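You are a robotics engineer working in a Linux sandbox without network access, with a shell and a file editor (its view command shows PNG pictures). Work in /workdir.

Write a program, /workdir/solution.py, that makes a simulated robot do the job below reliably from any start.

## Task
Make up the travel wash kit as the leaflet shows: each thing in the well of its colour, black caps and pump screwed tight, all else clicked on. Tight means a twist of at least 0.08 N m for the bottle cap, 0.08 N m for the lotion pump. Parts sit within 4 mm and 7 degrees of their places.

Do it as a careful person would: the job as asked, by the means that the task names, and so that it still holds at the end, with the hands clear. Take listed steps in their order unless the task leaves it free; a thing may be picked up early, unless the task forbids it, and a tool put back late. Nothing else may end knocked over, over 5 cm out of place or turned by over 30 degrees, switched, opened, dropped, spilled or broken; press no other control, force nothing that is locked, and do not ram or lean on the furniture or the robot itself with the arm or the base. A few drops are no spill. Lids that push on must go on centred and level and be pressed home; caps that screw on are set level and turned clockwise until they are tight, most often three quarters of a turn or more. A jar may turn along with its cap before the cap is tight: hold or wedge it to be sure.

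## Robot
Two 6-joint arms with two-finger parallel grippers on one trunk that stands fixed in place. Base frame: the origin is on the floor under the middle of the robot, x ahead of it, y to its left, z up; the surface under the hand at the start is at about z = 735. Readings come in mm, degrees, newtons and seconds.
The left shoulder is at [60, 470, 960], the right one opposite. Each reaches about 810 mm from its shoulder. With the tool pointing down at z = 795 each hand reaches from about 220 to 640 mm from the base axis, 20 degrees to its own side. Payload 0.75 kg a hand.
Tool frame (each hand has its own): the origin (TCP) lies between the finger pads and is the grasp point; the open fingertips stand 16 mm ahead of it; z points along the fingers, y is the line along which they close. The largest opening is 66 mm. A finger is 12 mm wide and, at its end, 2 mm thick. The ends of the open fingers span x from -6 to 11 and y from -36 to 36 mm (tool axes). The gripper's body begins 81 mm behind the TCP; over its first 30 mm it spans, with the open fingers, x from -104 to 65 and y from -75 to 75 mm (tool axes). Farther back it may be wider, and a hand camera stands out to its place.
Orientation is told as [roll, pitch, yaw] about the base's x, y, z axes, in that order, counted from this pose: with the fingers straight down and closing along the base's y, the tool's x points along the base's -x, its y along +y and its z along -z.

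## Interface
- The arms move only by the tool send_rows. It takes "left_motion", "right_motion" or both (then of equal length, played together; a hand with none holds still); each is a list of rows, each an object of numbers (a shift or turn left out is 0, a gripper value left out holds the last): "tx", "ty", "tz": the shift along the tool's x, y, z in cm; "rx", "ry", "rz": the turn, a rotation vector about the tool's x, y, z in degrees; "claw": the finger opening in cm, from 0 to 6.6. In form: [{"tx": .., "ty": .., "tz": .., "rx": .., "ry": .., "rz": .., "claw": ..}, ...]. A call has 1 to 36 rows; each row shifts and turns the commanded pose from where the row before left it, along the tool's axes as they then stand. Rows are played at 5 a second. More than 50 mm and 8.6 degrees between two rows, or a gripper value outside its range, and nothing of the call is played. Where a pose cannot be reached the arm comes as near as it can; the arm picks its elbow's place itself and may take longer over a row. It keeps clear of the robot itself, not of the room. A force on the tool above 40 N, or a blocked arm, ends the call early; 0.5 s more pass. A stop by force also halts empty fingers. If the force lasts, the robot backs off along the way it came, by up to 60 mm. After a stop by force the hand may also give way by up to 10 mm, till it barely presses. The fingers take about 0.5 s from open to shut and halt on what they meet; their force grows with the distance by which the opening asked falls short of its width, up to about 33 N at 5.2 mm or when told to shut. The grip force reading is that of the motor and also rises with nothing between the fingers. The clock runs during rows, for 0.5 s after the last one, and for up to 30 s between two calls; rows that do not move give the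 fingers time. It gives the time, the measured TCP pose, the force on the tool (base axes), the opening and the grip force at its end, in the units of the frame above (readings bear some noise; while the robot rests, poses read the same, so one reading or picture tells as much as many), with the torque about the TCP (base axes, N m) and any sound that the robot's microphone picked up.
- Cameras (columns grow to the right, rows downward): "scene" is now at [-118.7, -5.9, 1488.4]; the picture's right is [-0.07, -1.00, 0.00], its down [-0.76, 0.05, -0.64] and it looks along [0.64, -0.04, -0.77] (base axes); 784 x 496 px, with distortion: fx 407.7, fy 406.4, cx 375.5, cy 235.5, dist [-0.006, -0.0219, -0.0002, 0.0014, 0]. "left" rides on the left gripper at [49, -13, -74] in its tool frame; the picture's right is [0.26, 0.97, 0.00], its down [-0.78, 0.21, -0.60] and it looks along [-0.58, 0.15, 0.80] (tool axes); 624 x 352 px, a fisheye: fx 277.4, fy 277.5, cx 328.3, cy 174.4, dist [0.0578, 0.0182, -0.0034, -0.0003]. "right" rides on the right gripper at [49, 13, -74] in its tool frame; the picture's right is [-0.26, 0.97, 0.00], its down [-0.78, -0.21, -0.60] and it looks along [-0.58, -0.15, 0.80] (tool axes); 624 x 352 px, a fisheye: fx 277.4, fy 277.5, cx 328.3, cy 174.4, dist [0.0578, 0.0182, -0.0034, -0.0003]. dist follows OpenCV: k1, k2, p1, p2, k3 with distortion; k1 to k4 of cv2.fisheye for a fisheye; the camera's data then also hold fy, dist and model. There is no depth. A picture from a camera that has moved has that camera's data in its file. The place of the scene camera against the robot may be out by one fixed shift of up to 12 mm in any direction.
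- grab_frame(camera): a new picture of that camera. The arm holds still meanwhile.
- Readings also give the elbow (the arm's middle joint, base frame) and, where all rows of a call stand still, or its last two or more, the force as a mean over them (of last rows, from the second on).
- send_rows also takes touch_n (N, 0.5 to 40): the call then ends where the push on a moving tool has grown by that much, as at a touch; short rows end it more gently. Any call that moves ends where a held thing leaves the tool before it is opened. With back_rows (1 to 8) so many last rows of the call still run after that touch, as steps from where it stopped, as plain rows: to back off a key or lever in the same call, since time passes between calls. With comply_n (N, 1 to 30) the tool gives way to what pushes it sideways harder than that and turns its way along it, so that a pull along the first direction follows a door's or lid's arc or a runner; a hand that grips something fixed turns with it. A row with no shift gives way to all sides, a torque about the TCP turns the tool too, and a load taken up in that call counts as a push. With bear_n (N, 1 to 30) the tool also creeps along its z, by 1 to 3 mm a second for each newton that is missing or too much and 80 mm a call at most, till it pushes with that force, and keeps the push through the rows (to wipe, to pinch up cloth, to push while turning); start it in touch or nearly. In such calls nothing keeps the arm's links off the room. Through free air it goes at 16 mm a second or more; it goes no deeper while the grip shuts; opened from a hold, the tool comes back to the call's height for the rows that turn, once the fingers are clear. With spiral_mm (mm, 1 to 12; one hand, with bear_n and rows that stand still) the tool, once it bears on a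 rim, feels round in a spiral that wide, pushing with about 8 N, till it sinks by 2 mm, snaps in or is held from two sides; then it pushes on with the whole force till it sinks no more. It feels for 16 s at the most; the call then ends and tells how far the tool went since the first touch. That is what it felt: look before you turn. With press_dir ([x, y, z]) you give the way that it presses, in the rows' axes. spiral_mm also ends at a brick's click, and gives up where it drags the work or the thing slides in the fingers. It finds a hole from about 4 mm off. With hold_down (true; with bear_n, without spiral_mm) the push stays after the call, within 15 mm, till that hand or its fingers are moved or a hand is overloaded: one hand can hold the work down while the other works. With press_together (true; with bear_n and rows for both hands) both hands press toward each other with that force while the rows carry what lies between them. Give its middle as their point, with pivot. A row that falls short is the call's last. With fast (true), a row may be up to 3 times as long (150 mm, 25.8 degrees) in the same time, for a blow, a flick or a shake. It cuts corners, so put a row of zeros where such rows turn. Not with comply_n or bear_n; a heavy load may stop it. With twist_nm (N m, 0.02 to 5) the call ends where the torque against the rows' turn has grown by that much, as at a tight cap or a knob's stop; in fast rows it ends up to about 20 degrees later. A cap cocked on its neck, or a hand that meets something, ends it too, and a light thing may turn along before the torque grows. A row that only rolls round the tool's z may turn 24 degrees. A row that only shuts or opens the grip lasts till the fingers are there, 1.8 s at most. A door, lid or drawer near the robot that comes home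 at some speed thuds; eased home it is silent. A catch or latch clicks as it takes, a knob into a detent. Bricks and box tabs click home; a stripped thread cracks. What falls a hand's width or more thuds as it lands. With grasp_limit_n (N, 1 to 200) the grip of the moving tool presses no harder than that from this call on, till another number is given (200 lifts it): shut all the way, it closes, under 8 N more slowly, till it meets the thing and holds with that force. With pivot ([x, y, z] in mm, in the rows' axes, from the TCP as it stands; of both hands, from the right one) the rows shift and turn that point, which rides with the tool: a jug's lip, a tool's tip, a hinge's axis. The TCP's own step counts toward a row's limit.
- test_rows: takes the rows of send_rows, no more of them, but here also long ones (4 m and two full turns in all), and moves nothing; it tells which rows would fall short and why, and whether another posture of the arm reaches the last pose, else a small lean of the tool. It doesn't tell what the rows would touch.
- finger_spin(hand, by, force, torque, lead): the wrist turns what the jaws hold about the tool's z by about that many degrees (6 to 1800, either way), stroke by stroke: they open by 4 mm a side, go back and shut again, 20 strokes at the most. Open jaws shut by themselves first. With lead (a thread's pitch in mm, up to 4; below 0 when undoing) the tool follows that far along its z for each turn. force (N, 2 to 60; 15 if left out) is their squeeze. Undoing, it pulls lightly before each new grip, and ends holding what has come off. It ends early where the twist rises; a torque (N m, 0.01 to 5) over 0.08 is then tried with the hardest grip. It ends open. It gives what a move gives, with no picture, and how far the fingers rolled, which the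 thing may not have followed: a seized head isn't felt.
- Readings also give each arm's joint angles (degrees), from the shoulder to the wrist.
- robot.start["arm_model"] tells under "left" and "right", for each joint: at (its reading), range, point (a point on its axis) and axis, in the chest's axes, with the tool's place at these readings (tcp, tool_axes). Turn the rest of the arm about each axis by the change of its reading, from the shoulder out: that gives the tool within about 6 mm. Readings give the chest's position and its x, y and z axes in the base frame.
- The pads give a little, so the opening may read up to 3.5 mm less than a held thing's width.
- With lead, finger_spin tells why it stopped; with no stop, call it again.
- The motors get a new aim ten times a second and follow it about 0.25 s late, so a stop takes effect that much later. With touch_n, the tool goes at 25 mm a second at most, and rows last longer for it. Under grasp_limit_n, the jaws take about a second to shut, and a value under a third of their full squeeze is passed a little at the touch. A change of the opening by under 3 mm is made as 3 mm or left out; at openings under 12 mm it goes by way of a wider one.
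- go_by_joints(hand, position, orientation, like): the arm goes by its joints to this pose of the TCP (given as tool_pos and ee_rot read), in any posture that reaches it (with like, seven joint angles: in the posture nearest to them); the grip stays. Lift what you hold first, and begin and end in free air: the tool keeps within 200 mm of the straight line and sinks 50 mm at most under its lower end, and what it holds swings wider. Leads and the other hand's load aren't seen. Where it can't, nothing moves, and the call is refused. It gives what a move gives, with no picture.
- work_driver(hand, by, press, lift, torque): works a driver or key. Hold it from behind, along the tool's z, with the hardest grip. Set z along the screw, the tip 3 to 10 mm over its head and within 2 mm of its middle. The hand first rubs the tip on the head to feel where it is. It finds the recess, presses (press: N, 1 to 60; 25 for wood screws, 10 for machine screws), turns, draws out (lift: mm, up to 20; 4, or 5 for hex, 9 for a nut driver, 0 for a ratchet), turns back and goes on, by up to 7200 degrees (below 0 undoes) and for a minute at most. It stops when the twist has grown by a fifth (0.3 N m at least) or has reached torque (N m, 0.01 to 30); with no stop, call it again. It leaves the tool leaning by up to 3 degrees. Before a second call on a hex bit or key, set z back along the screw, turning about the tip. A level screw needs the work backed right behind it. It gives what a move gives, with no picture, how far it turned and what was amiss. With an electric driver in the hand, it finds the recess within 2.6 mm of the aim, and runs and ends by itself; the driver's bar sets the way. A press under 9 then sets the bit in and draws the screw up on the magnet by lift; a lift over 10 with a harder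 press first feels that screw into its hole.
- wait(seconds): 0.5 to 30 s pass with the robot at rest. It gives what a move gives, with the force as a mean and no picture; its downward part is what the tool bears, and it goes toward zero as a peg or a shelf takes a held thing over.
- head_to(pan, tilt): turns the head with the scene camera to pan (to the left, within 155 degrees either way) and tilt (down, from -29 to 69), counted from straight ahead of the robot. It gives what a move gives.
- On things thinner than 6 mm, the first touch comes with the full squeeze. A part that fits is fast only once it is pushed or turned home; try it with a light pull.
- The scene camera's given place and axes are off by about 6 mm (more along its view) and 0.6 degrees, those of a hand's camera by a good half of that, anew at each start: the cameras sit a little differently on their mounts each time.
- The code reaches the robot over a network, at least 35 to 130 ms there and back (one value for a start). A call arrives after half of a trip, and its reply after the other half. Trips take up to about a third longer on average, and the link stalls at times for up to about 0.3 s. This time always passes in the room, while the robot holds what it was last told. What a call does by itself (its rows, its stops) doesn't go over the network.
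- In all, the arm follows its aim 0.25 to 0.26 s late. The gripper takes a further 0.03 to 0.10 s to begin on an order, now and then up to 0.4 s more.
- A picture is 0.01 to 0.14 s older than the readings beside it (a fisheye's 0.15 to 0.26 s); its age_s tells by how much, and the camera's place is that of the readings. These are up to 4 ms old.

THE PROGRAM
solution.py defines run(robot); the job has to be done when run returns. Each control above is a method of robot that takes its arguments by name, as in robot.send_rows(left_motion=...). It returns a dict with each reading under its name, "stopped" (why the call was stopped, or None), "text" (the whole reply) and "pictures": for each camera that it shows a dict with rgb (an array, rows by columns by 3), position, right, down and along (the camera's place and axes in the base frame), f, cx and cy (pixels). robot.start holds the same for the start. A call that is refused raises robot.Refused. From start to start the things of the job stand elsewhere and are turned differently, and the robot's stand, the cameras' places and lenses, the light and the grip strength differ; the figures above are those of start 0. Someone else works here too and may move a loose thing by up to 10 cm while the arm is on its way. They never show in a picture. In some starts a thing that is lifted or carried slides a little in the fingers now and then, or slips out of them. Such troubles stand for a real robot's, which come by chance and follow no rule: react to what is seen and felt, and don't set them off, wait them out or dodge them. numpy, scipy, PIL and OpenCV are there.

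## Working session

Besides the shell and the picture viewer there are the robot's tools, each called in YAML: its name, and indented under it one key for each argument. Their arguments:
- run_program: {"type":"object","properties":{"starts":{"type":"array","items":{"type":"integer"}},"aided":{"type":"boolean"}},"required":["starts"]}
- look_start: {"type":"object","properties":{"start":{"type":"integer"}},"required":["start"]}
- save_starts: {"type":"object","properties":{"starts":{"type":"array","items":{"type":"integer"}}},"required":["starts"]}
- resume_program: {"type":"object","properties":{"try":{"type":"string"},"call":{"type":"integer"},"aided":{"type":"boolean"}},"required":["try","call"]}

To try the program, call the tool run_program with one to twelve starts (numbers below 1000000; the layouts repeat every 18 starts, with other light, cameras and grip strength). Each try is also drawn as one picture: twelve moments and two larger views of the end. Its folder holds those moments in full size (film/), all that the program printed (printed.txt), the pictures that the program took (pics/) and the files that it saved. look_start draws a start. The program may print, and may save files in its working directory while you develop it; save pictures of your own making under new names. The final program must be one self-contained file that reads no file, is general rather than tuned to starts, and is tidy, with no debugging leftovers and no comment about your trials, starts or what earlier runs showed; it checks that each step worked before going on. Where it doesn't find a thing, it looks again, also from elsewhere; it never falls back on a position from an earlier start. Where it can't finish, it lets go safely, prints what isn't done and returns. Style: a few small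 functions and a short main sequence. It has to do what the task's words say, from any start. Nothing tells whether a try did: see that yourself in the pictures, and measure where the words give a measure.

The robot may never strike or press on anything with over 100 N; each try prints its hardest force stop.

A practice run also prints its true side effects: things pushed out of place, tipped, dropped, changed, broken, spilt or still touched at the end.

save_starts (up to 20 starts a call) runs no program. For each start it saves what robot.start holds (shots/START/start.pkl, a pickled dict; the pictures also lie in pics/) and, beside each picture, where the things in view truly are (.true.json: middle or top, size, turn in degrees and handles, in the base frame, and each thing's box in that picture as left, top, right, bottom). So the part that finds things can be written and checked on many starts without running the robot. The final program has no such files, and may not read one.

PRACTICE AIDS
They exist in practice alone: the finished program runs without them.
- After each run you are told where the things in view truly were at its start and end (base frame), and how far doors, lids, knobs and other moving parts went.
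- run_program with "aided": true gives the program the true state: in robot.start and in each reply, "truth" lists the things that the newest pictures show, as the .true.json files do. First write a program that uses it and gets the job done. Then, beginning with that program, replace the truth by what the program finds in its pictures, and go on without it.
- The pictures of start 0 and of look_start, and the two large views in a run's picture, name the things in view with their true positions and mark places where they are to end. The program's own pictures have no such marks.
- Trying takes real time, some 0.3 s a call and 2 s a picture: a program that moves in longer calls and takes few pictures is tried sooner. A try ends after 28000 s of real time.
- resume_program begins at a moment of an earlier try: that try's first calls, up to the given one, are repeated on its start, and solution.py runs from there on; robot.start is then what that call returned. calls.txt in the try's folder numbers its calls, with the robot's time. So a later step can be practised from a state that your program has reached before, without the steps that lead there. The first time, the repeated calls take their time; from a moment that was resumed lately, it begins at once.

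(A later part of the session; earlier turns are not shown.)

```bash
cd /workdir && wc -l src/* && ls dev runs 2>/dev/null | head -120
```

```text
  151 src/a_geometry.py
  220 src/b_view.py
   70 src/c_caddy.py
   35 src/d_hand.py
   85 src/e_solid.py
   91 src/f_things.py
  143 src/f_tsearch.py
  178 src/g_arm.py
   99 src/h_room.py
   62 src/i_calib.py
  157 src/j_plan.py
  175 src/k_bench.py
  288 src/l_skills.py
  117 src/m_main.py
 1871 total
dev:
a1.py
a2.py
a3.py
a4.py
a5.py
a6.py
a7.py
a8.py
a9.py
b1.py
b2.py
b3.py
b4.py
base0.py
build.py
c1.py
c2.py
c3.py
c4.py
c5.py
c6.py
cam0.py
d1.py
d2.py
d3.py
d4.py
d5.py
e1.py
e2.py
e3.py
ed.py
f1.py
fit0.py
g1.py
g2.py
g3.py
g4.py
h1.py
h2.py
k0.py
k1.py
k2.py
kin0.py
lib.py
mont.py
off.py
om.py
om2.py
pr.sh
prep.py
s1.py
sec.sh
sm.sh
x0.py
x1.py
x10.py
x11.py
x2.py
x3.py
x4.py
x5.py
x6.py
x7.py
x8.py
x9.py

runs:
002_start1
003_start0
004_start0
004_start1
004_start2
004_start5
005_start0
005_start1
005_start6
006_start0
007_start4
007_start5
008_start4
009_start4
010_start0
011_start0
012_start0
013_start0
014_start0
015_start0
016_start0
017_start0
018_start0
019_start0
020_start0
021_start18
021_start19
021_start20
021_start21
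021_start22
021_start23
021_start24
021_start25
021_start26
022_start27
022_start28
022_start29
022_start30
022_start31
022_start32
022_start33
022_start34
022_start35
023_start36
023_start38
023_start40
023_start42
024_start43
024_start44
024_start45
024_start46
025_start47
```

```bash
cd /workdir && cat src/a_geometry.py src/b_view.py src/c_caddy.py src/d_hand.py
```

```text
"""Makes up the travel wash kit in the order of its leaflet.

Lengths are in mm, angles in degrees, forces in N; poses are 4 x 4 matrices in the base frame.
"""
import collections
import contextlib
import copy
import functools
import itertools
from dataclasses import dataclass, replace

import cv2
import numpy as np
from scipy.optimize import least_squares
from scipy.spatial.transform import Rotation

TABLE_Z = 735.0
X, Y, Z = np.eye(3)
inverse = np.linalg.inv


# ---------------------------------------------------------------- poses

def pose(p=(0, 0, 0), R=np.eye(3)):
    T = np.eye(4)
    T[:3, :3], T[:3, 3] = R, p
    return T


def turn(axis, angle):
    x, y, z = axis
    K = np.array([[0, -z, y], [z, 0, -x], [-y, x, 0]])
    a = np.radians(angle)
    return np.eye(3) + np.sin(a) * K + (1 - np.cos(a)) * K @ K


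def from_rotvec(v):
    angle = np.linalg.norm(v)
    return turn(v / angle, angle) if angle > 1e-9 else np.eye(3)


def to_rotvec(R):
    return np.degrees(Rotation.from_matrix(R).as_rotvec())


def apply(T, points):
    return np.asarray(points, float) @ T[:3, :3].T + T[:3, 3]


def shifted(T, by):
    return pose(by) @ T


def spun(T, angle):
    return T @ pose(R=turn(Z, angle))


def backed(T, by):
    return T @ pose(-by * Z)


def nudged(T, step):
    """T shifted by step[:3] and turned about its own origin by step[3:], both in its own axes."""
    return T @ pose(step[:3], from_rotvec(np.asarray(step[3:6], float)))


def between(A, B, share):
    R = A[:3, :3] @ from_rotvec(to_rotvec(A[:3, :3].T @ B[:3, :3]) * share)
    return pose(A[:3, 3] + share * (B[:3, 3] - A[:3, 3]), R)


def unit(v):
    return v / (np.linalg.norm(v, axis=-1, keepdims=True) + 1e-12)


def heading(v):
    return np.degrees(np.arctan2(v[1], v[0]))


def tilt(T):
    return np.degrees(np.arccos(np.clip(T[2, 2], -1, 1)))


def gap(A, B):
    return np.linalg.norm(A[:3, 3] - B[:3, 3])


# ---------------------------------------------------------------- arm kinematics

SHOULDER = {"left": np.array([60.0, 470, 960]), "right": np.array([60.0, -470, 960])}
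UPPER_ARM, FOREARM, HAND, ELBOW_SET = 305.85, 300.05, 199.65, 11.24
JOINT_LOW = np.array([-170, -100, 26, -168, -100, -170])
JOINT_HIGH = np.array([170, 66, 174, 168, 120, 170])
DOWN = np.diag([-1.0, 1, -1])


def hand_axes(yaw, lean=0.0):
    """Tool axes with the fingers leaning from straight down toward the heading yaw."""
    return turn(Z, yaw) @ turn(Y, -lean) @ DOWN


def chain(side, q):
    """The tool's pose, and a point on and the direction of each joint's axis."""
    waist = turn(Z, q[0])
    elbow = SHOULDER[side] + waist @ turn(Y, q[1] + ELBOW_SET)[:, 2] * UPPER_ARM
    forearm = waist @ turn(Y, q[1] + q[2]) @ turn(Z, q[3])
    wrist = elbow + forearm[:, 2] * FOREARM
    R = forearm @ turn(Y, q[4]) @ turn(Z, q[5])
    points = np.array([SHOULDER[side], SHOULDER[side], elbow, wrist, wrist, wrist])
    axes = np.array([Z, waist[:, 1], waist[:, 1], forearm[:, 2], forearm[:, 1], R[:, 2]])
    return pose(wrist + R[:, 2] * HAND, R), points, axes


def forward(side, q):
    return chain(side, q)[0]


def backward(side, T, near=np.zeros(6)):
    """Joint angles for tool poses, with the forearm's roll nearest to that in near; NaN where out of reach."""
    wrist = T[..., :3, 3] - T[..., :3, 2] * HAND - SHOULDER[side]
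    d = np.linalg.norm(wrist, axis=-1)
    d = np.where((60 < d) & (d < UPPER_ARM + FOREARM), d, np.nan)
    waist, slope = np.arctan2(wrist[..., 1], wrist[..., 0]), np.arccos(wrist[..., 2] / d)
    upper = slope - np.arccos((UPPER_ARM ** 2 + d * d - FOREARM ** 2) / (2 * UPPER_ARM * d)) - np.radians(ELBOW_SET)
    fore = slope + np.arccos((FOREARM ** 2 + d * d - UPPER_ARM ** 2) / (2 * FOREARM * d))
    (cw, cf), (sw, sf) = np.cos([waist, fore]), np.sin([waist, fore])
    forearm = np.stack([cw * cf, sw * cf, -sf, -sw, cw, 0 * d, cw * sf, sw * sf, cf], -1).reshape(*d.shape, 3, 3)
    M = np.moveaxis(forearm @ T[..., :3, :3], (-2, -1), (0, 1))
    rolls = [abs(np.degrees(np.arctan2(s * M[1, 2], s * M[0, 2])) - near[..., 3]) for s in (1, -1)]
    s = np.where(rolls[0] <= rolls[1], 1, -1)
    return np.degrees(np.stack([waist, upper, fore - upper, np.arctan2(s * M[1, 2], s * M[0, 2]),
                                s * np.arccos(np.clip(M[2, 2], -1, 1)), np.arctan2(s * M[2, 1], -s * M[2, 0])], -1))


def within_reach(q):
    return ((q > JOINT_LOW) & (q < JOINT_HIGH)).all(-1)


def joint_torques(side, q, force, at):
    """Torques (N m) that make the arm push with this force at this point."""
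    _, points, axes = chain(side, q)
    return np.cross(axes, at - points) @ force / 1000


def weight_torques(side, q):
    """Torques (N m) of a kilogram in the middle of each link."""
    T, points, _ = chain(side, q)
    middles = (points[1:4] + [points[2], points[3], T[:3, 3]]) / 2
    return sum(joint_torques(side, q, -9.81 * Z, m) * (np.arange(6) < n) for m, n in zip(middles, (2, 3, 6)))


# ---------------------------------------------------------------- pictures

HUES = [  # toward red and toward yellow-green, against the caddy's grey
    ("wood", 0.29, 0.19), ("beige", 0.16, 0.2), ("grey", 0.02, 0.02), ("green", -0.15, 0.33), ("orange", 0.58, 0.3),
    ("purple", 0.04, -0.32), ("purple", 0.03, -0.18), ("yellow", 0.48, 0.46), ("blue", -0.33, -0.28),
    ("teal", -0.5, 0.05), ("teal", -0.25, 0.02), ("pink", 0.41, -0.08)]


def picture_pose(picture):
    axes = np.column_stack([picture["right"], picture["down"], picture["along"]])
    return pose(picture["position"], Rotation.from_matrix(axes).as_matrix())


class View:
    """A picture with its lens and the pose T of its camera."""

    def __init__(self, picture, grey=(1, 1, 1)):
        self.rgb = cv2.GaussianBlur(np.asarray(picture["rgb"], np.float32), (0, 0), 0.6)
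        self.size = np.array(self.rgb.shape[1::-1])
        self.T = picture_pose(picture)
        self.focal = np.array([picture["f"], picture["fy"]])
        self.centre = np.array([picture["cx"], picture["cy"]])
        self.dist = np.array(picture["dist"], float)
        self.fisheye = picture["model"] == "fisheye"
        self.clear = np.ones(self.rgb.shape[:2], np.float32)
        self.grey = grey

    @property
    def eye(self):
        return self.T[:3, 3]

    def pixels(self, points):
        return self.project((points - self.eye) @ self.T[:3, :3])

    def project(self, local):
        k = self.dist
        if self.fisheye:
            r = np.hypot(local[..., 0], local[..., 1]) + 1e-9
            a = np.arctan2(r, local[..., 2])
            s = np.minimum(a * a, 2.5)
            xy = local[..., :2] * (a * (1 + s * (k[0] + s * (k[1] + s * (k[2] + s * k[3])))) / r)[..., None]
        else:
            depth = np.maximum(local[..., 2], 1.0)
            x, y = local[..., 0] / depth, local[..., 1] / depth
            s = np.minimum(x * x + y * y, 2.0)
            grow = 1 + s * (k[0] + s * (k[1] + s * k[4]))
            xy = np.stack([x * grow + 2 * k[2] * x * y + k[3] * (s + 2 * x * x),
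                           y * grow + 2 * k[3] * x * y + k[2] * (s + 2 * y * y)], -1)
        return xy * self.focal + self.centre

    def sees(self, points):
        return sample(self.clear, self.pixels(points)) > 0.99

    def likeness(self):
        """For each colour, a map of how much the pixels look like it."""
        rgb = (np.minimum(self.rgb / self.grey, 250 / np.max(self.grey)) * np.mean(self.grey) + 6).astype(np.float32)
        r, g, b = cv2.split(rgb / rgb.max(2, keepdims=True))
        near = collections.defaultdict(float)
        for name, u, v in HUES:
            near[name] += np.exp(-((r - (g + b) / 2 - u) ** 2 + (0.866 * (g - b) - v) ** 2) / 0.015)
        maps = {name: value / (sum(near.values()) + 1e-4) for name, value in near.items()}
        light, ratio = rgb.mean(2), 1.0  # the ratio is the brightness against that of the wood near by
        for _ in range(2):
            wood = (maps["wood"] + maps["beige"]) * self.clear * (ratio > 0.5) + 1e-6
            ratio = light * spread_out(wood) / spread_out(wood * light)
        black = np.maximum(maps["grey"] * ramp(ratio, 0.9, 0.65), ramp(ratio, 0.5, 0.38))
        return maps | {"black": black, "white": maps["grey"] * ramp(ratio, 1.0, 1.3),
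                       "pale": (maps["grey"] + maps["teal"] + maps["blue"]) * ramp(ratio, 0.55, 0.8),
                       "bare": (maps["wood"] + maps["beige"]) * (1 - black)}

    def paint(self, image, points, value):
        """Fills the convex hull of the points in an image."""
        uv = np.clip(self.pixels(points), -2000, 2000).astype(np.int32)
        cv2.fillConvexPoly(image, cv2.convexHull(uv), value)


def ramp(values, none, full):
    return np.clip((values - none) / (full - none), 0, 1)


def spread_out(image):
    return cv2.GaussianBlur(image, (0, 0), 9) + 0.1 * cv2.GaussianBlur(image, (0, 0), 30)


def sample(image, uv):
    """Interpolated values at pixel positions of any shape; 0 outside the image."""
    flat = uv.reshape(-1, 2).astype(np.float32)
    padded = np.vstack([flat, np.zeros((512 - len(flat) % 512, 2), np.float32)]).reshape(-1, 512, 2)
    values = cv2.remap(image, padded, None, cv2.INTER_LINEAR).reshape(-1, *image.shape[2:])
    return values[:len(flat)].reshape(uv.shape[:-1] + image.shape[2:])


# ---------------------------------------------------------------- fitting a model's edges to a picture

def find_edges(view, edges, reach, likeness=None):
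    """Looks across each edge (point, direction, outward normal) for the step in the picture.

    Returns where it lies, the normal in the picture, whether the place is in sight and whether a step
    was found. With likeness, a map of the model's colour, only steps with that colour inside count.
    """
    points, along, outward = edges[:, 0], edges[:, 1], edges[:, 2]
    uv = view.pixels(points)
    tangent = unit(view.pixels(points + 0.2 * along) - uv)
    normal = tangent[:, ::-1] * [1, -1]
    normal *= np.where(np.sum(normal * (view.pixels(points + 0.2 * outward) - uv), 1) < 0, -1, 1)[:, None]
    offsets = np.arange(-reach - 2, reach + 2.01, 0.5)
    across = uv[:, None] + offsets[:, None] * normal[:, None]
    profile = sum(sample(view.rgb, across + k * tangent[:, None]) for k in (-1, 0, 1)) / 3
    step = np.linalg.norm(profile[:, 4:] - profile[:, :-4], axis=2)
    across, offsets = across[:, 2:-2], offsets[2:-2]
    peak = np.zeros(step.shape, bool)
    peak[:, 1:-1] = (step[:, 1:-1] >= step[:, 2:]) & (step[:, 1:-1] >= step[:, :-2]) & (step[:, 1:-1] > 5)
    score = peak * np.sqrt(step) * np.exp(-0.5 * (offsets / reach) ** 2) * (sample(view.clear, across) > 0.99)
    if likeness is not None:
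        inside, outside = (sample(likeness, across + k * normal[:, None]) for k in (-2, 2))
        score *= (inside > 0.15) * (inside + np.maximum(inside - outside, 0))
    best = np.clip(score.argmax(1), 1, len(offsets) - 2)
    a, b, c = (step[np.arange(len(best)), best + k] for k in (-1, 0, 1))
    offset = offsets[best] + np.clip(0.25 * (a - c) / np.minimum(a - 2 * b + c, -1e-6), -0.5, 0.5)
    in_sight = sample(view.clear, uv) > 0.99
    return uv + offset[:, None] * normal, normal, in_sight, in_sight & (score.max(1) > 0)


def unblocked(view, points, blockers):
    """Which of the points no other thing hides."""
    rays = points[:, None] + unit(view.eye - points)[:, None] * np.arange(1, 100, 4)[:, None]
    free = np.ones(len(points), bool)
    for thing in blockers:
        if len(points) and thing.distance(rays[::9, ::3]).min() < 25:
            free &= thing.distance(rays).min(1) > 1.5
    return free


def robust_fit(errors, spread, scale, start):
    """The parameters that bring errors(parameters) to zero, in spite of outliers, with a prior spread."""
    free = np.flatnonzero(spread)
    x = np.array(start, float)
    for k in range(8):
        r = errors(x)
        if k % 4 == 0:
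            J = np.column_stack([(errors(x + 0.01 * np.eye(len(x))[i]) - r) / 0.01 for i in free])
        weight = 1 / (1 + (r / scale) ** 2) / max(scale, 0.7) ** 2
        prior = np.asarray(spread, float)[free] ** -2
        x[free] -= np.linalg.solve(J.T @ (J * weight[:, None]) + np.diag(prior), J.T @ (r * weight) + prior * x[free])
    return x


def fit(views, outline, prior, spread, reaches=(6, 4, 3, 2), colour=None, blockers=(), start=None):
    """The pose at which outline(eye) lies on the pictures' edges, and the share and number of points found.

    spread tells how far the pose may be from prior along and about its own axes; 0 holds it. Edges may
    seem to lie a little farther out than they do, and earlier pictures a little off the last one.
    """
    step = np.eye(4) if start is None else inverse(prior) @ start
    x = np.r_[step[:3, 3], to_rotvec(step[:3, :3]), np.zeros(1 + 2 * len(views))]
    spread = np.r_[spread, 0.15, [0.4] * (2 * len(views) - 2), 0, 0]
    x, share, count = x * (spread > 0), 0.0, 0
    for reach in reaches:
        T, matches, weights, in_sight = nudged(prior, x), [], [], 0
        for k, view in enumerate(views):
            edges = outline(apply(inverse(T), view.eye))
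            edges = edges[unblocked(view, apply(T, edges[:, 0]), blockers)]
            if len(edges):
                likeness = view.likeness[colour] if colour else None
                uv, normal, seen, found = find_edges(view, placed(T, edges), reach, likeness)
                matches.append((view, edges[found, 0], uv[found], normal[found], 7 + 2 * k))
                weights.extend(np.linalg.norm(edges[found, 2], axis=1))
                in_sight += np.linalg.norm(edges[seen, 2], axis=1).sum()
        if len(weights) < 8:
            return prior, 0.0, 0

        def errors(x):
            T = nudged(prior, x)
            return np.concatenate([np.sum((view.pixels(apply(T, points)) + x[k:k + 2] - uv) * normal, 1) + x[6]
                                   for view, points, uv, normal, k in matches])

        x = robust_fit(errors, spread, reach / 5, x)
        agree = np.abs(errors(x)) < 1.0
        share, count = agree @ weights / in_sight, agree.sum()
    fit.grow = x[6]  #DBG
    return nudged(prior, x), share, count


def worth(fitted):
    return fitted[1] * fitted[2] / (fitted[2] + 10)


def best_fit(fits, enough=1.0):
    """The best of the fits, or the first that is good enough."""
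    tried = []
    for fitted in fits:
        tried.append(fitted)
        if worth(fitted) > enough:
            break
    return max(tried, key=worth)


def placed(T, edges):
    moved = edges @ T[:3, :3].T
    moved[:, 0] += T[:3, 3]
    return moved


def line_edges(a, b, outward, step=4.0):
    n = max(2, round(np.linalg.norm(b - a) / step) + 1)
    return np.array([[a + s * (b - a), unit(b - a), outward] for s in np.linspace(0, 1, n)])


def rectangle_edges(centre, half, corner, axes=(X, Y)):
    sides = [(s * half[i] * axes[i] + centre, (half[1 - i] - corner) * axes[1 - i], s * axes[i])
             for i in (0, 1) for s in (1, -1)]
    return np.vstack([line_edges(middle - run, middle + run, out) for middle, run, out in sides])


def circle_edges(centre, radius, n=24):
    out = np.array([turn(Z, 360 * k / n)[:, 0] for k in range(n)])
    return np.stack([centre + radius * out, np.cross(Z, out), out], 1)


# ---------------------------------------------------------------- the caddy
# Its frame lies in the middle of its top: x to the right, y away from the robot.

CADDY_HALF, CADDY_HEIGHT = np.array([115.0, 65.0]), 32.0
WELLS = {  # colour: x, y, half width, y of its colour bar, the bar's colour against the caddy's grey
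    "green": (-66, 34, 17.55, 6.25, (0.45, 0.9, 0.45)), "orange": (0, 34, 17.55, 6.25, (1.4, 0.8, 0.4)),
    "purple": (66, 34, 17.55, 6.25, (0.8, 0.5, 1.0)), "yellow": (-80, -29, 19.5, -56.7, (1.4, 1.15, 0.45)),
    "blue": (-24, -29, 19.5, -56.7, (0.35, 0.5, 1.0)), "teal": (32, -29, 10.4, -56.7, (0.3, 0.9, 0.85)),
    "pink": (82, -29, 10.4, -56.7, (1.4, 0.7, 0.85))}


def caddy_edges():
    edges = [rectangle_edges(0 * X, CADDY_HALF, 3)]
    for x, y, half, bar_y, _ in WELLS.values():
        middle = np.array([x, y, 0.0])
        edges.append(rectangle_edges(middle, (half, half), 5) if y > 0 else circle_edges(middle, half))
        edges.append(rectangle_edges(np.array([x, bar_y, 0.0]), (11.9, 3.4), 2.5))
    return np.vstack(edges)


CADDY_EDGES = caddy_edges()


def plane_grid(half, step):
    x, y = np.meshgrid(np.arange(-half[0], half[0] + 0.1, step), np.arange(-half[1], half[1] + 0.1, step))
    return np.stack([x, y, 0 * x], -1)


def caddy_picture(grid):
    x, y = grid[..., 0], grid[..., 1]
    picture = np.ones(grid.shape, np.float32)
    for wx, wy, half, bar_y, colour in WELLS.values():
        picture[(np.maximum(abs(x - wx), abs(y - wy)) if wy > 0 else np.hypot(x - wx, y - wy)) < half] = 0.45
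        picture[(abs(x - wx) < 12) & (abs(y - bar_y) < 3.5)] = colour
    return picture


def details(picture):
    """What is left of a picture without its brightness, its colour cast and its broad shadows."""
    log = np.log(picture + 0.15 * np.median(picture) + 1e-3).astype(np.float32)
    fine = cv2.GaussianBlur(log, (0, 0), 1.0) - cv2.GaussianBlur(log, (0, 0), 5.0)
    return np.clip(2 * fine - fine.mean(2, keepdims=True), -0.4, 0.4)


def search_caddy(view, around, margin, yaws, scales):
    """The caddy's rough pose, from matching its top against the picture seen from above."""
    model = details(caddy_picture(plane_grid(CADDY_HALF, 2.0)))
    grid = plane_grid(CADDY_HALF + margin, 2.0)
    best = (-1.0, around)
    for yaw, scale in itertools.product(yaws, scales):
        T = pose(view.eye + (around[:3, 3] - view.eye) * scale, around[:3, :3] @ turn(Z, yaw))
        uv = view.pixels(apply(T, grid))
        seen = cv2.erode(sample(view.clear, uv), np.ones((5, 5)))[..., None]
        match = cv2.matchTemplate(details(sample(view.rgb, uv)) * seen, model, cv2.TM_CCORR)
        _, score, _, (column, row) = cv2.minMaxLoc(match)
        if score > best[0]:
            best = (score, T @ pose(np.r_[2.0 * np.array([column, row]) - margin, 0]))
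    return best[1]


def fit_caddy(view, guess, spread=(8, 8, 8, 5, 5, 5), reaches=(6, 4, 3, 2), blockers=()):
    return fit([view], lambda eye: CADDY_EDGES, guess, spread, reaches, blockers=blockers)




def caddy_grey(view, caddy):
    """The colour that the camera gives to the caddy's grey top."""
    points = apply(caddy, plane_grid(CADDY_HALF - 5, 4.0))
    return np.median(sample(view.rgb, view.pixels(points))[view.sees(points)], 0)
# ---------------------------------------------------------------- the fingers
# Given for the finger on the tool's +y side, with y counted from its gripping face.

FINGERTIP = np.array([4.0, 0, 12])  # the point of the tool's frame at which things are held
FINGER_PIECES = [
    [(-1, 0, 17.3), (8.9, 0, 17.3), (8.9, 1.6, 17.3), (-1, 1.6, 17.3), (-19.2, 5, -35), (14.5, 5, -35),
     (19.8, 24, -35), (-12, 24, -35)],
    [(-19.2, 5, -35), (-25, 7, -54), (-22, 8, -60), (-12, 30, -60), (15, 5, -33), (20, 25, -34), (20, 8, -80),
     (20, 34, -80), (-5, 8, -80)],
    [(x, y, z) for x, z in ((14, -33), (21, -37), (25, -44), (25.5, -51), (22.5, -58), (14, -60)) for y in (5.5, 32)]]


def finger_points(points, width, side):
    return (np.array(points, float) + [0, width / 2, 0]) * [1, side, 1]


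def finger_edges(width):
    lines = [((-2.0, 0.19, 14), (-19.13, 4.95, -35), -X), ((9.5, 2.86, 14), (16.56, 17.59, -20.3), X),
             ((1.5, 0, 17.15), (6.5, 0, 17.25), Z)]
    return np.vstack([line_edges(*finger_points([a, b], width, side), out, 2.5)
                      for a, b, out in lines for side in (1, -1)])


def hide_fingers(view, tool, width):
    """Marks what the fingers and the rim of the fisheye hide."""
    hidden = np.zeros(view.rgb.shape[:2], np.uint8)
    for piece, side in itertools.product(FINGER_PIECES, (1, -1)):
        corners = apply(tool, finger_points(piece, width, side))
        view.paint(hidden, np.linspace(corners[:, None], corners[None], 5).reshape(-1, 3), 1)
    rows, columns = np.indices(hidden.shape)
    hidden[np.hypot(columns - view.centre[0], rows - view.centre[1]) > 1.09 * view.focal[0]] = 1
    hidden[[0, -1]] = hidden[:, [0, -1]] = 1
    view.clear = 1 - cv2.dilate(hidden, np.ones((5, 5))).astype(np.float32)
```

```bash
cd /workdir && cat src/e_solid.py src/f_things.py src/f_tsearch.py
```

```text
# ---------------------------------------------------------------- shapes

class Solid:
    """A stack of rings (z, half width[, corner radius[, half depth, shift along y]]) with a bore (radius, floor z)."""

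    def __init__(self, *rings, bore=None):
        self.rings = np.array([(*r, *(r[1], r[1], 0)[len(r) - 2:]) for r in rings], float)
        self.bore = bore
        self.low, self.high = self.rings[[0, -1], 0]
        self.middle, self.radius = Z * (self.low + self.high) / 2, self.rings[:, 1].max()
        inner = [(self.high, *[bore[0]] * 3, 0), (bore[1], *[bore[0]] * 3, 0)] if bore else []
        rings = np.array([(self.low, 0, 0, 0, 0), *self.rings, *inner, (bore[1] if bore else self.high, 0, 0, 0, 0)])
        z, half, corner, depth, shift = rings.T[..., None]
        a = np.radians(np.arange(3.75, 360, 7.5))
        x = (half - corner) * np.sign(np.cos(a)) + corner * np.cos(a)
        y = (depth - corner) * np.sign(np.sin(a)) + corner * np.sin(a) + shift
        self.corners = V = np.stack([x, y, z + 0 * x], -1)
        W = np.roll(V, -1, 1)
        N = unit(np.cross(W[1:] - V[:-1], V[1:] - W[:-1]))
        around = np.stack([V[1:-1], W[1:-1], N[:-1], N[1:]], 2)
        upward = np.stack([V[1:], V[:-1], np.roll(N, 1, 1), N], 2)
        self.edges = np.vstack([around.reshape(-1, 4, 3), upward.reshape(-1, 4, 3)])

    def distance(self, points):
        """Roughly how far points lie outside; below 0 inside."""
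        z = points[..., 2]
        levels = self.rings[:, 0] + 1e-4 * np.arange(len(self.rings))
        half, corner, depth, shift = (np.interp(z, levels, column) for column in self.rings.T[1:])
        dx, dy = abs(points[..., 0]) - half + corner, abs(points[..., 1] - shift) - depth + corner
        side = np.hypot(np.maximum(dx, 0), np.maximum(dy, 0)) + np.minimum(np.maximum(dx, dy), 0) - corner
        end = np.maximum(self.low - z, z - self.high)
        return np.where((side > 0) & (end > 0), np.hypot(side, end), np.maximum(side, end))

    def outline(self, eye):
        """The contours and sharp rims in sight from eye, as points, directions and outward normals.

        The normals are short where an edge lies in front of the solid itself, and so may not show.
        """
        a, b, n, m = self.edges.swapaxes(0, 1)
        facing = np.sum(n * (eye - a), 1) > 0, np.sum(m * (eye - a), 1) > 0
        convex = np.sum(np.cross(m, n) * (b - a), 1) > 0
        rim = facing[0] & facing[1] & (np.sum(n * m, 1) < 0.2) & convex
        a, b, n, m = self.edges[(facing[0] != facing[1]) | rim].swapaxes(0, 1)
        counts = np.ceil(np.linalg.norm(b - a, axis=1) / 2.5).astype(int)
        index = np.repeat(np.arange(len(a)), counts)
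        share = (np.arange(len(index)) - (np.cumsum(counts) - counts)[index] + 0.5) / counts[index]
        edges = np.stack([a[index] + share[:, None] * (b - a)[index], unit(b - a)[index], unit(n + m)[index]], 1)
        rays = unit(eye - edges[:, :1]) * np.geomspace(0.8, 70, 22)[:, None]
        edges[(self.distance(edges[:, :1] - rays) < -0.25).any(1), 2] *= 0.25
        return edges[(self.distance(edges[:, :1] + rays) > -0.25).all(1)]

    def hull(self):
        return self.corners[1:len(self.rings) + 1, ::4].reshape(-1, 3)


def cylinder(radius, height):
    return Solid((0, radius), (height, radius))


def box(half_x, half_y, low, high):
    return Solid((low, half_x, 0.5, half_y), (high, half_x, 0.5, half_y))


def bottle(neck):
    fillet = [(5 - 5 * np.sin(a), 12 + 5 * np.cos(a), 5 * np.cos(a)) for a in np.radians([87, 60, 30, 0])]
    return Solid(*fillet, *[(66 - z, *rest) for z, *rest in fillet[::-1]], (66, neck), (78, neck), bore=(7.1, 60))


def jar(radius, bevel, shoulder, neck, height, bore):
    return Solid((0, radius - bevel), (bevel, radius), (shoulder - bevel, radius), (shoulder, radius - bevel),
                 (shoulder, neck), (height - 0.5, neck), (height, neck - 0.5), bore=(bore, 5))


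def clearances(poses, clusters, obstacles, limit=25.0):
    """For each pose, how near the clusters of points that ride with it come to the obstacles, up to limit."""
    centres = clusters.mean(1)
    radii = 1.2 * np.linalg.norm(clusters - centres[:, None], axis=2).max(1)
    room = np.full(len(poses), limit)
    for thing in obstacles:
        local = inverse(thing.T) @ poses
        R, p = local[:, :3, :3].swapaxes(1, 2), local[:, None, :3, 3]
        near = np.flatnonzero(thing.shape.distance(p[:, 0]) - np.linalg.norm(clusters, axis=2).max() * 1.2 < room)
        i, k = np.nonzero(thing.shape.distance(centres @ R[near] + p[near]) - radii < room[near, None])
        np.minimum.at(room, near[i], thing.shape.distance(clusters[k] @ R[near[i]] + p[near[i]]).min(1))
    return room
# ---------------------------------------------------------------- the things of the kit
# A thing's frame lies at the bottom of its axis as it stands in the finished kit.

@dataclass(eq=False)
class Thing:
    name: str
    shape: Solid
    colour: str = ""
    holds: tuple = ()       # where fingers can hold it, best first: its width there, the lowest height for their tips
    base: "Thing" = None    # what it goes on; None for a well
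    level: float = 0.0      # its height on that when it is home
    fixing: str = "well"    # well, click or screw
    meets: float = 0.0      # how far above its seat the close fit begins
    rests: float = 0.0      # how far above its seat it comes to rest before it is pressed or turned
    play: float = 1.0       # how far off it may be and still go in
    pushed: tuple = None    # the opening and the height of the fingertips that push it home, if not shut and on its top
    square: bool = False
    squeeze: float = 200.0  # the hardest grip that it bears
    sure_at: float = 0.85   # how well a picture has to match it
    T: np.ndarray = None
    placed: bool = False    # whether it is on its seat
    fast: bool = False      # whether it has gone in all the way
    misfits: int = 0        # how often it was found to sit wrong

    @property
    def middle(self):
        return apply(self.T, self.shape.middle)

    @property
    def lies(self):
        return tilt(self.T) > 45

    @property
    def alike(self):
        """The turns about its axis that make no difference."""
        return (0,) if self.shape is HEAD else (0, 180) if self.square else range(0, 360, 9)

    @property
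    def lowest(self):
        """The thing at the bottom of its stack."""
        return self.base.lowest if self.base else self

    def rests_on(self, other):
        return self.base is not None and (self.base is other or self.base.rests_on(other))

    def outline(self, eye):
        """Its edges as seen from eye, but for bristles that are near enough to show one by one."""
        edges = self.shape.outline(eye)
        return edges[edges[:, 0, 2] < 28] if self.shape is HEAD and np.linalg.norm(eye) < 135 else edges

    def distance(self, points):
        return self.shape.distance(apply(inverse(self.T), points))


NOZZLE = Solid((0, 6), (1.3, 6.9), (7.5, 6.9), (7.5, 9.7), (12.8, 9.7), (12.8, 4.2), (17, 2.2), bore=(1, 12))
PUMP = Solid((-43, 1), (-42, 2), (0, 2), (0, 15.6), (16.3, 15.6), (16.3, 12.3), (20.6, 12.3), (20.6, 7), (36.5, 7))
TUBE = cylinder(11.3, 66.5)
POT = jar(19, 1.5, 25.3, 16.3, 31, 13.4)
NECK, PLATE, BRISTLES = (2.6, 2.6, 2.6, 0.7), (4.3, 1, 1.8, 1.7), (3.3, 1, 5, -1.5)
HEAD = Solid((-12, 3.2), (-11, 3.8), (0, 3.8), (0, 6), (0.6, 6.5), (6.2, 6.5), (14.8, 3.5), (14.8, *NECK), (35, *NECK),
             (35, *PLATE), (36.3, *PLATE), (36.3, *BRISTLES), (52.7, *BRISTLES), (52.7, *PLATE), (54, *PLATE))
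LEAFLET = Solid((0, 213, 0.5, 98, 96), (259, 213, 0.5, 4, 151))
STAND, HEAD_IN_STAND = box(55, 23, 0, 53), pose([29, 0, 53])


def kit():
    """The things in the order of the leaflet's steps."""
    def in_well(name, shape, colour, depth, *holds, **more):
        return Thing(name, shape, colour, holds, level=-depth, meets=depth, square=WELLS[colour][1] > 0, **more)

    shampoo, conditioner, lotion = (
        in_well(f"{name} bottle", bottle(neck), colour, 26, (34, 44), (2 * neck, 67), pushed=(15, 78))
        for name, colour, neck in (("shampoo", "green", 10), ("conditioner", "orange", 10), ("lotion", "purple", 12)))
    pots = [in_well(f"{name} cream pot", POT, colour, 13, (38, 16), (32.6, 26), pushed=(28, 31), squeeze=9)
            for name, colour in (("day", "yellow"), ("night", "blue"))]
    handle = in_well("toothbrush handle", jar(9.9, 0.6, 65.6, 8, 71, 4.1), "teal", 26, (20, 45), (20, 52))
    balm = in_well("lip balm", Solid((0, 8.3), (1.7, 10), (60, 10), (61.6, 8.5)), "pink", 26, (20, 45), (20, 52))
    nozzles = [Thing("bottle nozzle", NOZZLE, "white", [(19.4, 8.5)], b, 70.5, "click", 7.5, 7, pushed=(10.5, 12.8))
               for b in (shampoo, conditioner)]
    pump = Thing("lotion pump", PUMP, "pale", [(31, 3), (14, 23)], lotion, 66, "screw", 12, 7)
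    caps = [Thing("bottle cap", cylinder(13.9, 24.8), "black", [(28, 10), (28, 15)], b, 66, "screw", 16.5, 7) for b in (shampoo, conditioner)]
    cover = Thing("pump cover", cylinder(15.4, 23.9), "purple", [(31, 10), (31, 15)], pump, 16.3, "click", 4.3, 4.3)
    lids = [Thing("pot lid", cylinder(19.5, 11), "white", [(39, 3)], pot, 25, "click", 6, 1.7) for pot in pots]
    head = Thing("toothbrush head", HEAD, "pale", [(13, 1.5)], handle, 71, "click", 12, 5, pushed=(0, 15), sure_at=0.75)
    tube = Thing("brush cover", TUBE, "teal", [(22, 30), (22, 50), (22, 12)], head, -5.7, "click", 61, 7, play=2.4)
    return [shampoo, conditioner, lotion, *nozzles, pump, *caps, cover, *pots, handle, balm, *lids, head, tube]


def neighbours_things():
    tube, disc = Solid((0, 18), (80, 18), bore=(13, 5)), cylinder(18, 8)
    return [Thing("neighbour's", shape, colour, sure_at=0.55) for shape, colour in 3 * [(tube, "beige")] + 3 * [(disc, "grey")]]
# ---------------------------------------------------------------- finding things on the table

CELL = 4.0
CROSS = np.array([0 * X, X, Y, -X, -Y])
TABLE = plane_grid((300, 540), CELL) + [500, 50, 0]


def resting_poses(thing, lying):
    """The ways in which the thing may rest with its middle over the origin."""
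    shape = thing.shape
    if lying:
        return [pose((TABLE_Z + shape.radius) * Z, turn(Z, yaw) @ turn(Y, 90)) @ pose(-shape.middle)
                for yaw in range(0, 360, 15)]
    return [pose(TABLE_Z * Z + Z * HEAD_IN_STAND[2, 3] * (shape is HEAD))]


def table_slice(view, z, known):
    """The pixels of the table's cells at the height z, and whether they are in sight past the known things."""
    uv = view.pixels(TABLE + z * Z)
    seen = sample(view.clear, uv)
    for thing in known:
        points = apply(thing.T, thing.shape.hull())
        shadow = view.eye + (points - view.eye) * (view.eye[2] - z) / np.maximum(view.eye[2] - points[:, 2:], 30)
        cv2.fillConvexPoly(seen, cv2.convexHull(((shadow - TABLE[0, 0])[:, :2] / CELL + 0.5).astype(np.int32)), 0)
    return uv, seen


def match_maps(thing, poses, views, known):
    """For each pose and cell: how much of the thing's colour lies inside its shape and how little round it."""
    T, near = poses[0], plane_grid((52, 52), CELL)
    levels = [T[2, 3]] if tilt(T) > 45 else T[2, 3] + thing.shape.high * np.array([0.15, 0.5, 0.8])
    total, weight = np.zeros((2, len(poses), *TABLE.shape[:2]), np.float32)
    for view, z in itertools.product(views, levels):
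        uv, seen = table_slice(view, z, known)
        colour = sample(view.likeness[thing.colour], uv) * seen
        sharp = np.minimum(1.5 * view.focal[0] / np.linalg.norm(TABLE + z * Z - view.eye, axis=2), 1)
        for k, T in enumerate(poses):
            distance = thing.shape.distance(apply(inverse(T), near + z * Z))
            inside, ring = (w / w.sum() for w in (np.clip(0.5 - distance / CELL, 0, 1), 1.0 * (abs(distance - 7) < 4)))
            (a, a_seen), (b, b_seen) = ([cv2.filter2D(m, -1, w) for m in (colour, seen)] for w in (inside, ring))
            total[k] += sharp * a_seen * cv2.dilate(a - a_seen * b / (b_seen + 0.01), np.ones((3, 3)))
            weight[k] += sharp * a_seen ** 2
    return total / (weight + 0.15 * len(levels))


def candidates(thing, poses, views, known, region, n=5):
    """The n poses in a region of the table that match best, some way apart, and how well they do."""
    maps = match_maps(thing, poses, views, known)
    best = cv2.GaussianBlur(maps.max(0), (0, 0), 0.8) * region
    while n and best.max() > 0.1:
        cell = np.unravel_index(best.argmax(), best.shape)
        T, match = shifted(poses[maps[:, cell[0], cell[1]].argmax()], TABLE[cell]), best[cell]
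        best[np.linalg.norm(TABLE - TABLE[cell], axis=2) < 25] = 0
        if clearances(T[None], thing.shape.hull()[None], known)[0] > -8:
            n -= 1
            yield T, match


def fit_thing(thing, views, prior, spread, reaches, frame, colour=None, blockers=(), start=None):
    """Like fit, with the spread along and about the axes of frame."""
    inner = inverse(frame) @ prior

    def outline(eye):
        return placed(inner, thing.outline(apply(inverse(inner), eye)))

    T, share, count = fit(views, outline, frame, spread, reaches, colour, blockers, None if start is None else start @ inverse(inner))
    return T @ inner, share, count


def fit_loose(thing, views, prior, reaches, **options):
    """Fits a thing that may have slid or turned, but stays as level as it is."""
    lean, yaw = (1.5, 3) if thing.shape is HEAD else (0.7, 10 * (thing.square or tilt(prior) > 45))
    return fit_thing(thing, views, prior, (8, 8, 1.5, lean, lean, yaw), reaches, pose(apply(prior, thing.shape.middle)), **options)


def nearest_views(views, points, n):
    return sorted(views, key=lambda v: np.linalg.norm(v.eye - points.mean(0)) / v.focal[0] / (v.sees(points).mean() ** 3 + 1e-3))[:n]


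def outline_match(thing, T, views, known):
    """The pose near T that fits the edges in the best of the views, and how well it does."""
    views = nearest_views(views, apply(T, thing.shape.hull()), 3)
    if thing.shape is HEAD:
        return best_fit(fit(views, stand_outline, spun(T, yaw), (4, 4, 1, 0, 0, 4), (5, 3, 2), blockers=known) for yaw in range(-126, -53, 8))
    return best_fit(fit_loose(thing, [view], spun(T, yaw), (8, 5, 3, 2), colour=thing.colour, blockers=known)
                    for view in views for yaw in range(0, 90 if thing.square else 1, 23))


def stand_outline(eye):
    """The edges of the brush head and its stand, in the head's frame."""
    head = HEAD.outline(eye)
    return np.vstack([head[head[:, 0, 2] > 0], placed(inverse(HEAD_IN_STAND), STAND.outline(apply(HEAD_IN_STAND, eye)))])


def labels_along_y(thing, T, views):
    """T turned so that a bottle's labels are on its y faces."""
    def plainness(T):
        total = 0.0
        for view, side in itertools.product(views, (1, -1)):
            face = apply(T, [(x, side * 17, z) for x in (-5, 0, 5) for z in (39, 45, 51)])
            facing = max(unit(view.eye - face[4]) @ T[:3, 1] * side, 0)
            total += facing ** 2 * view.sees(face) @ (sample(view.likeness[thing.colour], view.pixels(face)) - 0.4)
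        return total

    return min((T, spun(T, 90)), key=plainness)


def search(thing, views, known, region, lying=False):
    """Where the views show the thing in a region of the table, apart from the known things; None if nowhere."""
    found = [(match + share * count / (count + 10), T, match, share, count)
             for rough, match in candidates(thing, resting_poses(thing, lying), views, known, region)
             for T, share, count in [outline_match(thing, rough, views, known)]]
    search.found = sorted(found, key=lambda f: -f[0])  #DBG
    score, T = max(found, key=lambda f: f[0], default=(0, None))[:2]
    return None if score < thing.sure_at else labels_along_y(thing, T, views) if thing.square else T


def search_leaflets(view, caddy):
    """The leaflet behind the caddy and the neighbour's one to the left of it."""
    board = np.pad(np.full((60, 84), 1 / 60 / 84, np.float32), 3, constant_values=-1 / 900)
    paper = view.likeness["grey"] * np.minimum(view.rgb.mean(2) / np.mean(view.grey), 1)
    sheet, feet = plane_grid((162.5, 1100), 5.0).swapaxes(0, 1) + 150 * X, caddy[0, 3] + np.arange(40, 170, 4)
    match = np.array([cv2.matchTemplate(sample(paper, view.pixels(apply(pose([x, 0, TABLE_Z], turn(Y, -60)), sheet))), board, cv2.TM_CCORR)[0]
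                      for x in feet])
    y = 5.0 * np.arange(match.shape[1]) - 877.5
    places = [np.unravel_index((match - ~where).argmax(), match.shape) for where in (abs(y - caddy[1, 3]) < 200, y > caddy[1, 3] + 450)]
    return [Thing("leaflet", LEAFLET, T=pose([feet[i], y[k], TABLE_Z], turn(Z, -90))) for i, k in places]


def has_gone(thing, view, others):
    """Whether the picture shows bare table where a part of the thing should be."""
    for share in (0.15, 0.5, 0.8):
        points = apply(thing.T, 3 * CROSS + share * thing.shape.high * Z)
        if unblocked(view, points, others).all() and sample(view.likeness["bare"], view.pixels(points)).min() > 0.6:
            return True
    return False


def hollowness(end, view):
    """How much darker than its rim the end of the lying brush cover at the pose end is within."""
    spokes = circle_edges(0 * X, 1)[:, :1] * np.arange(3, 10.1, 0.5)[:, None]
    green = sample(view.rgb, view.pixels(apply(end, spokes)))[..., 1]
    return 1 - np.percentile(green[:, :10].min(1) / green[:, 11:].max(1), 25)
```

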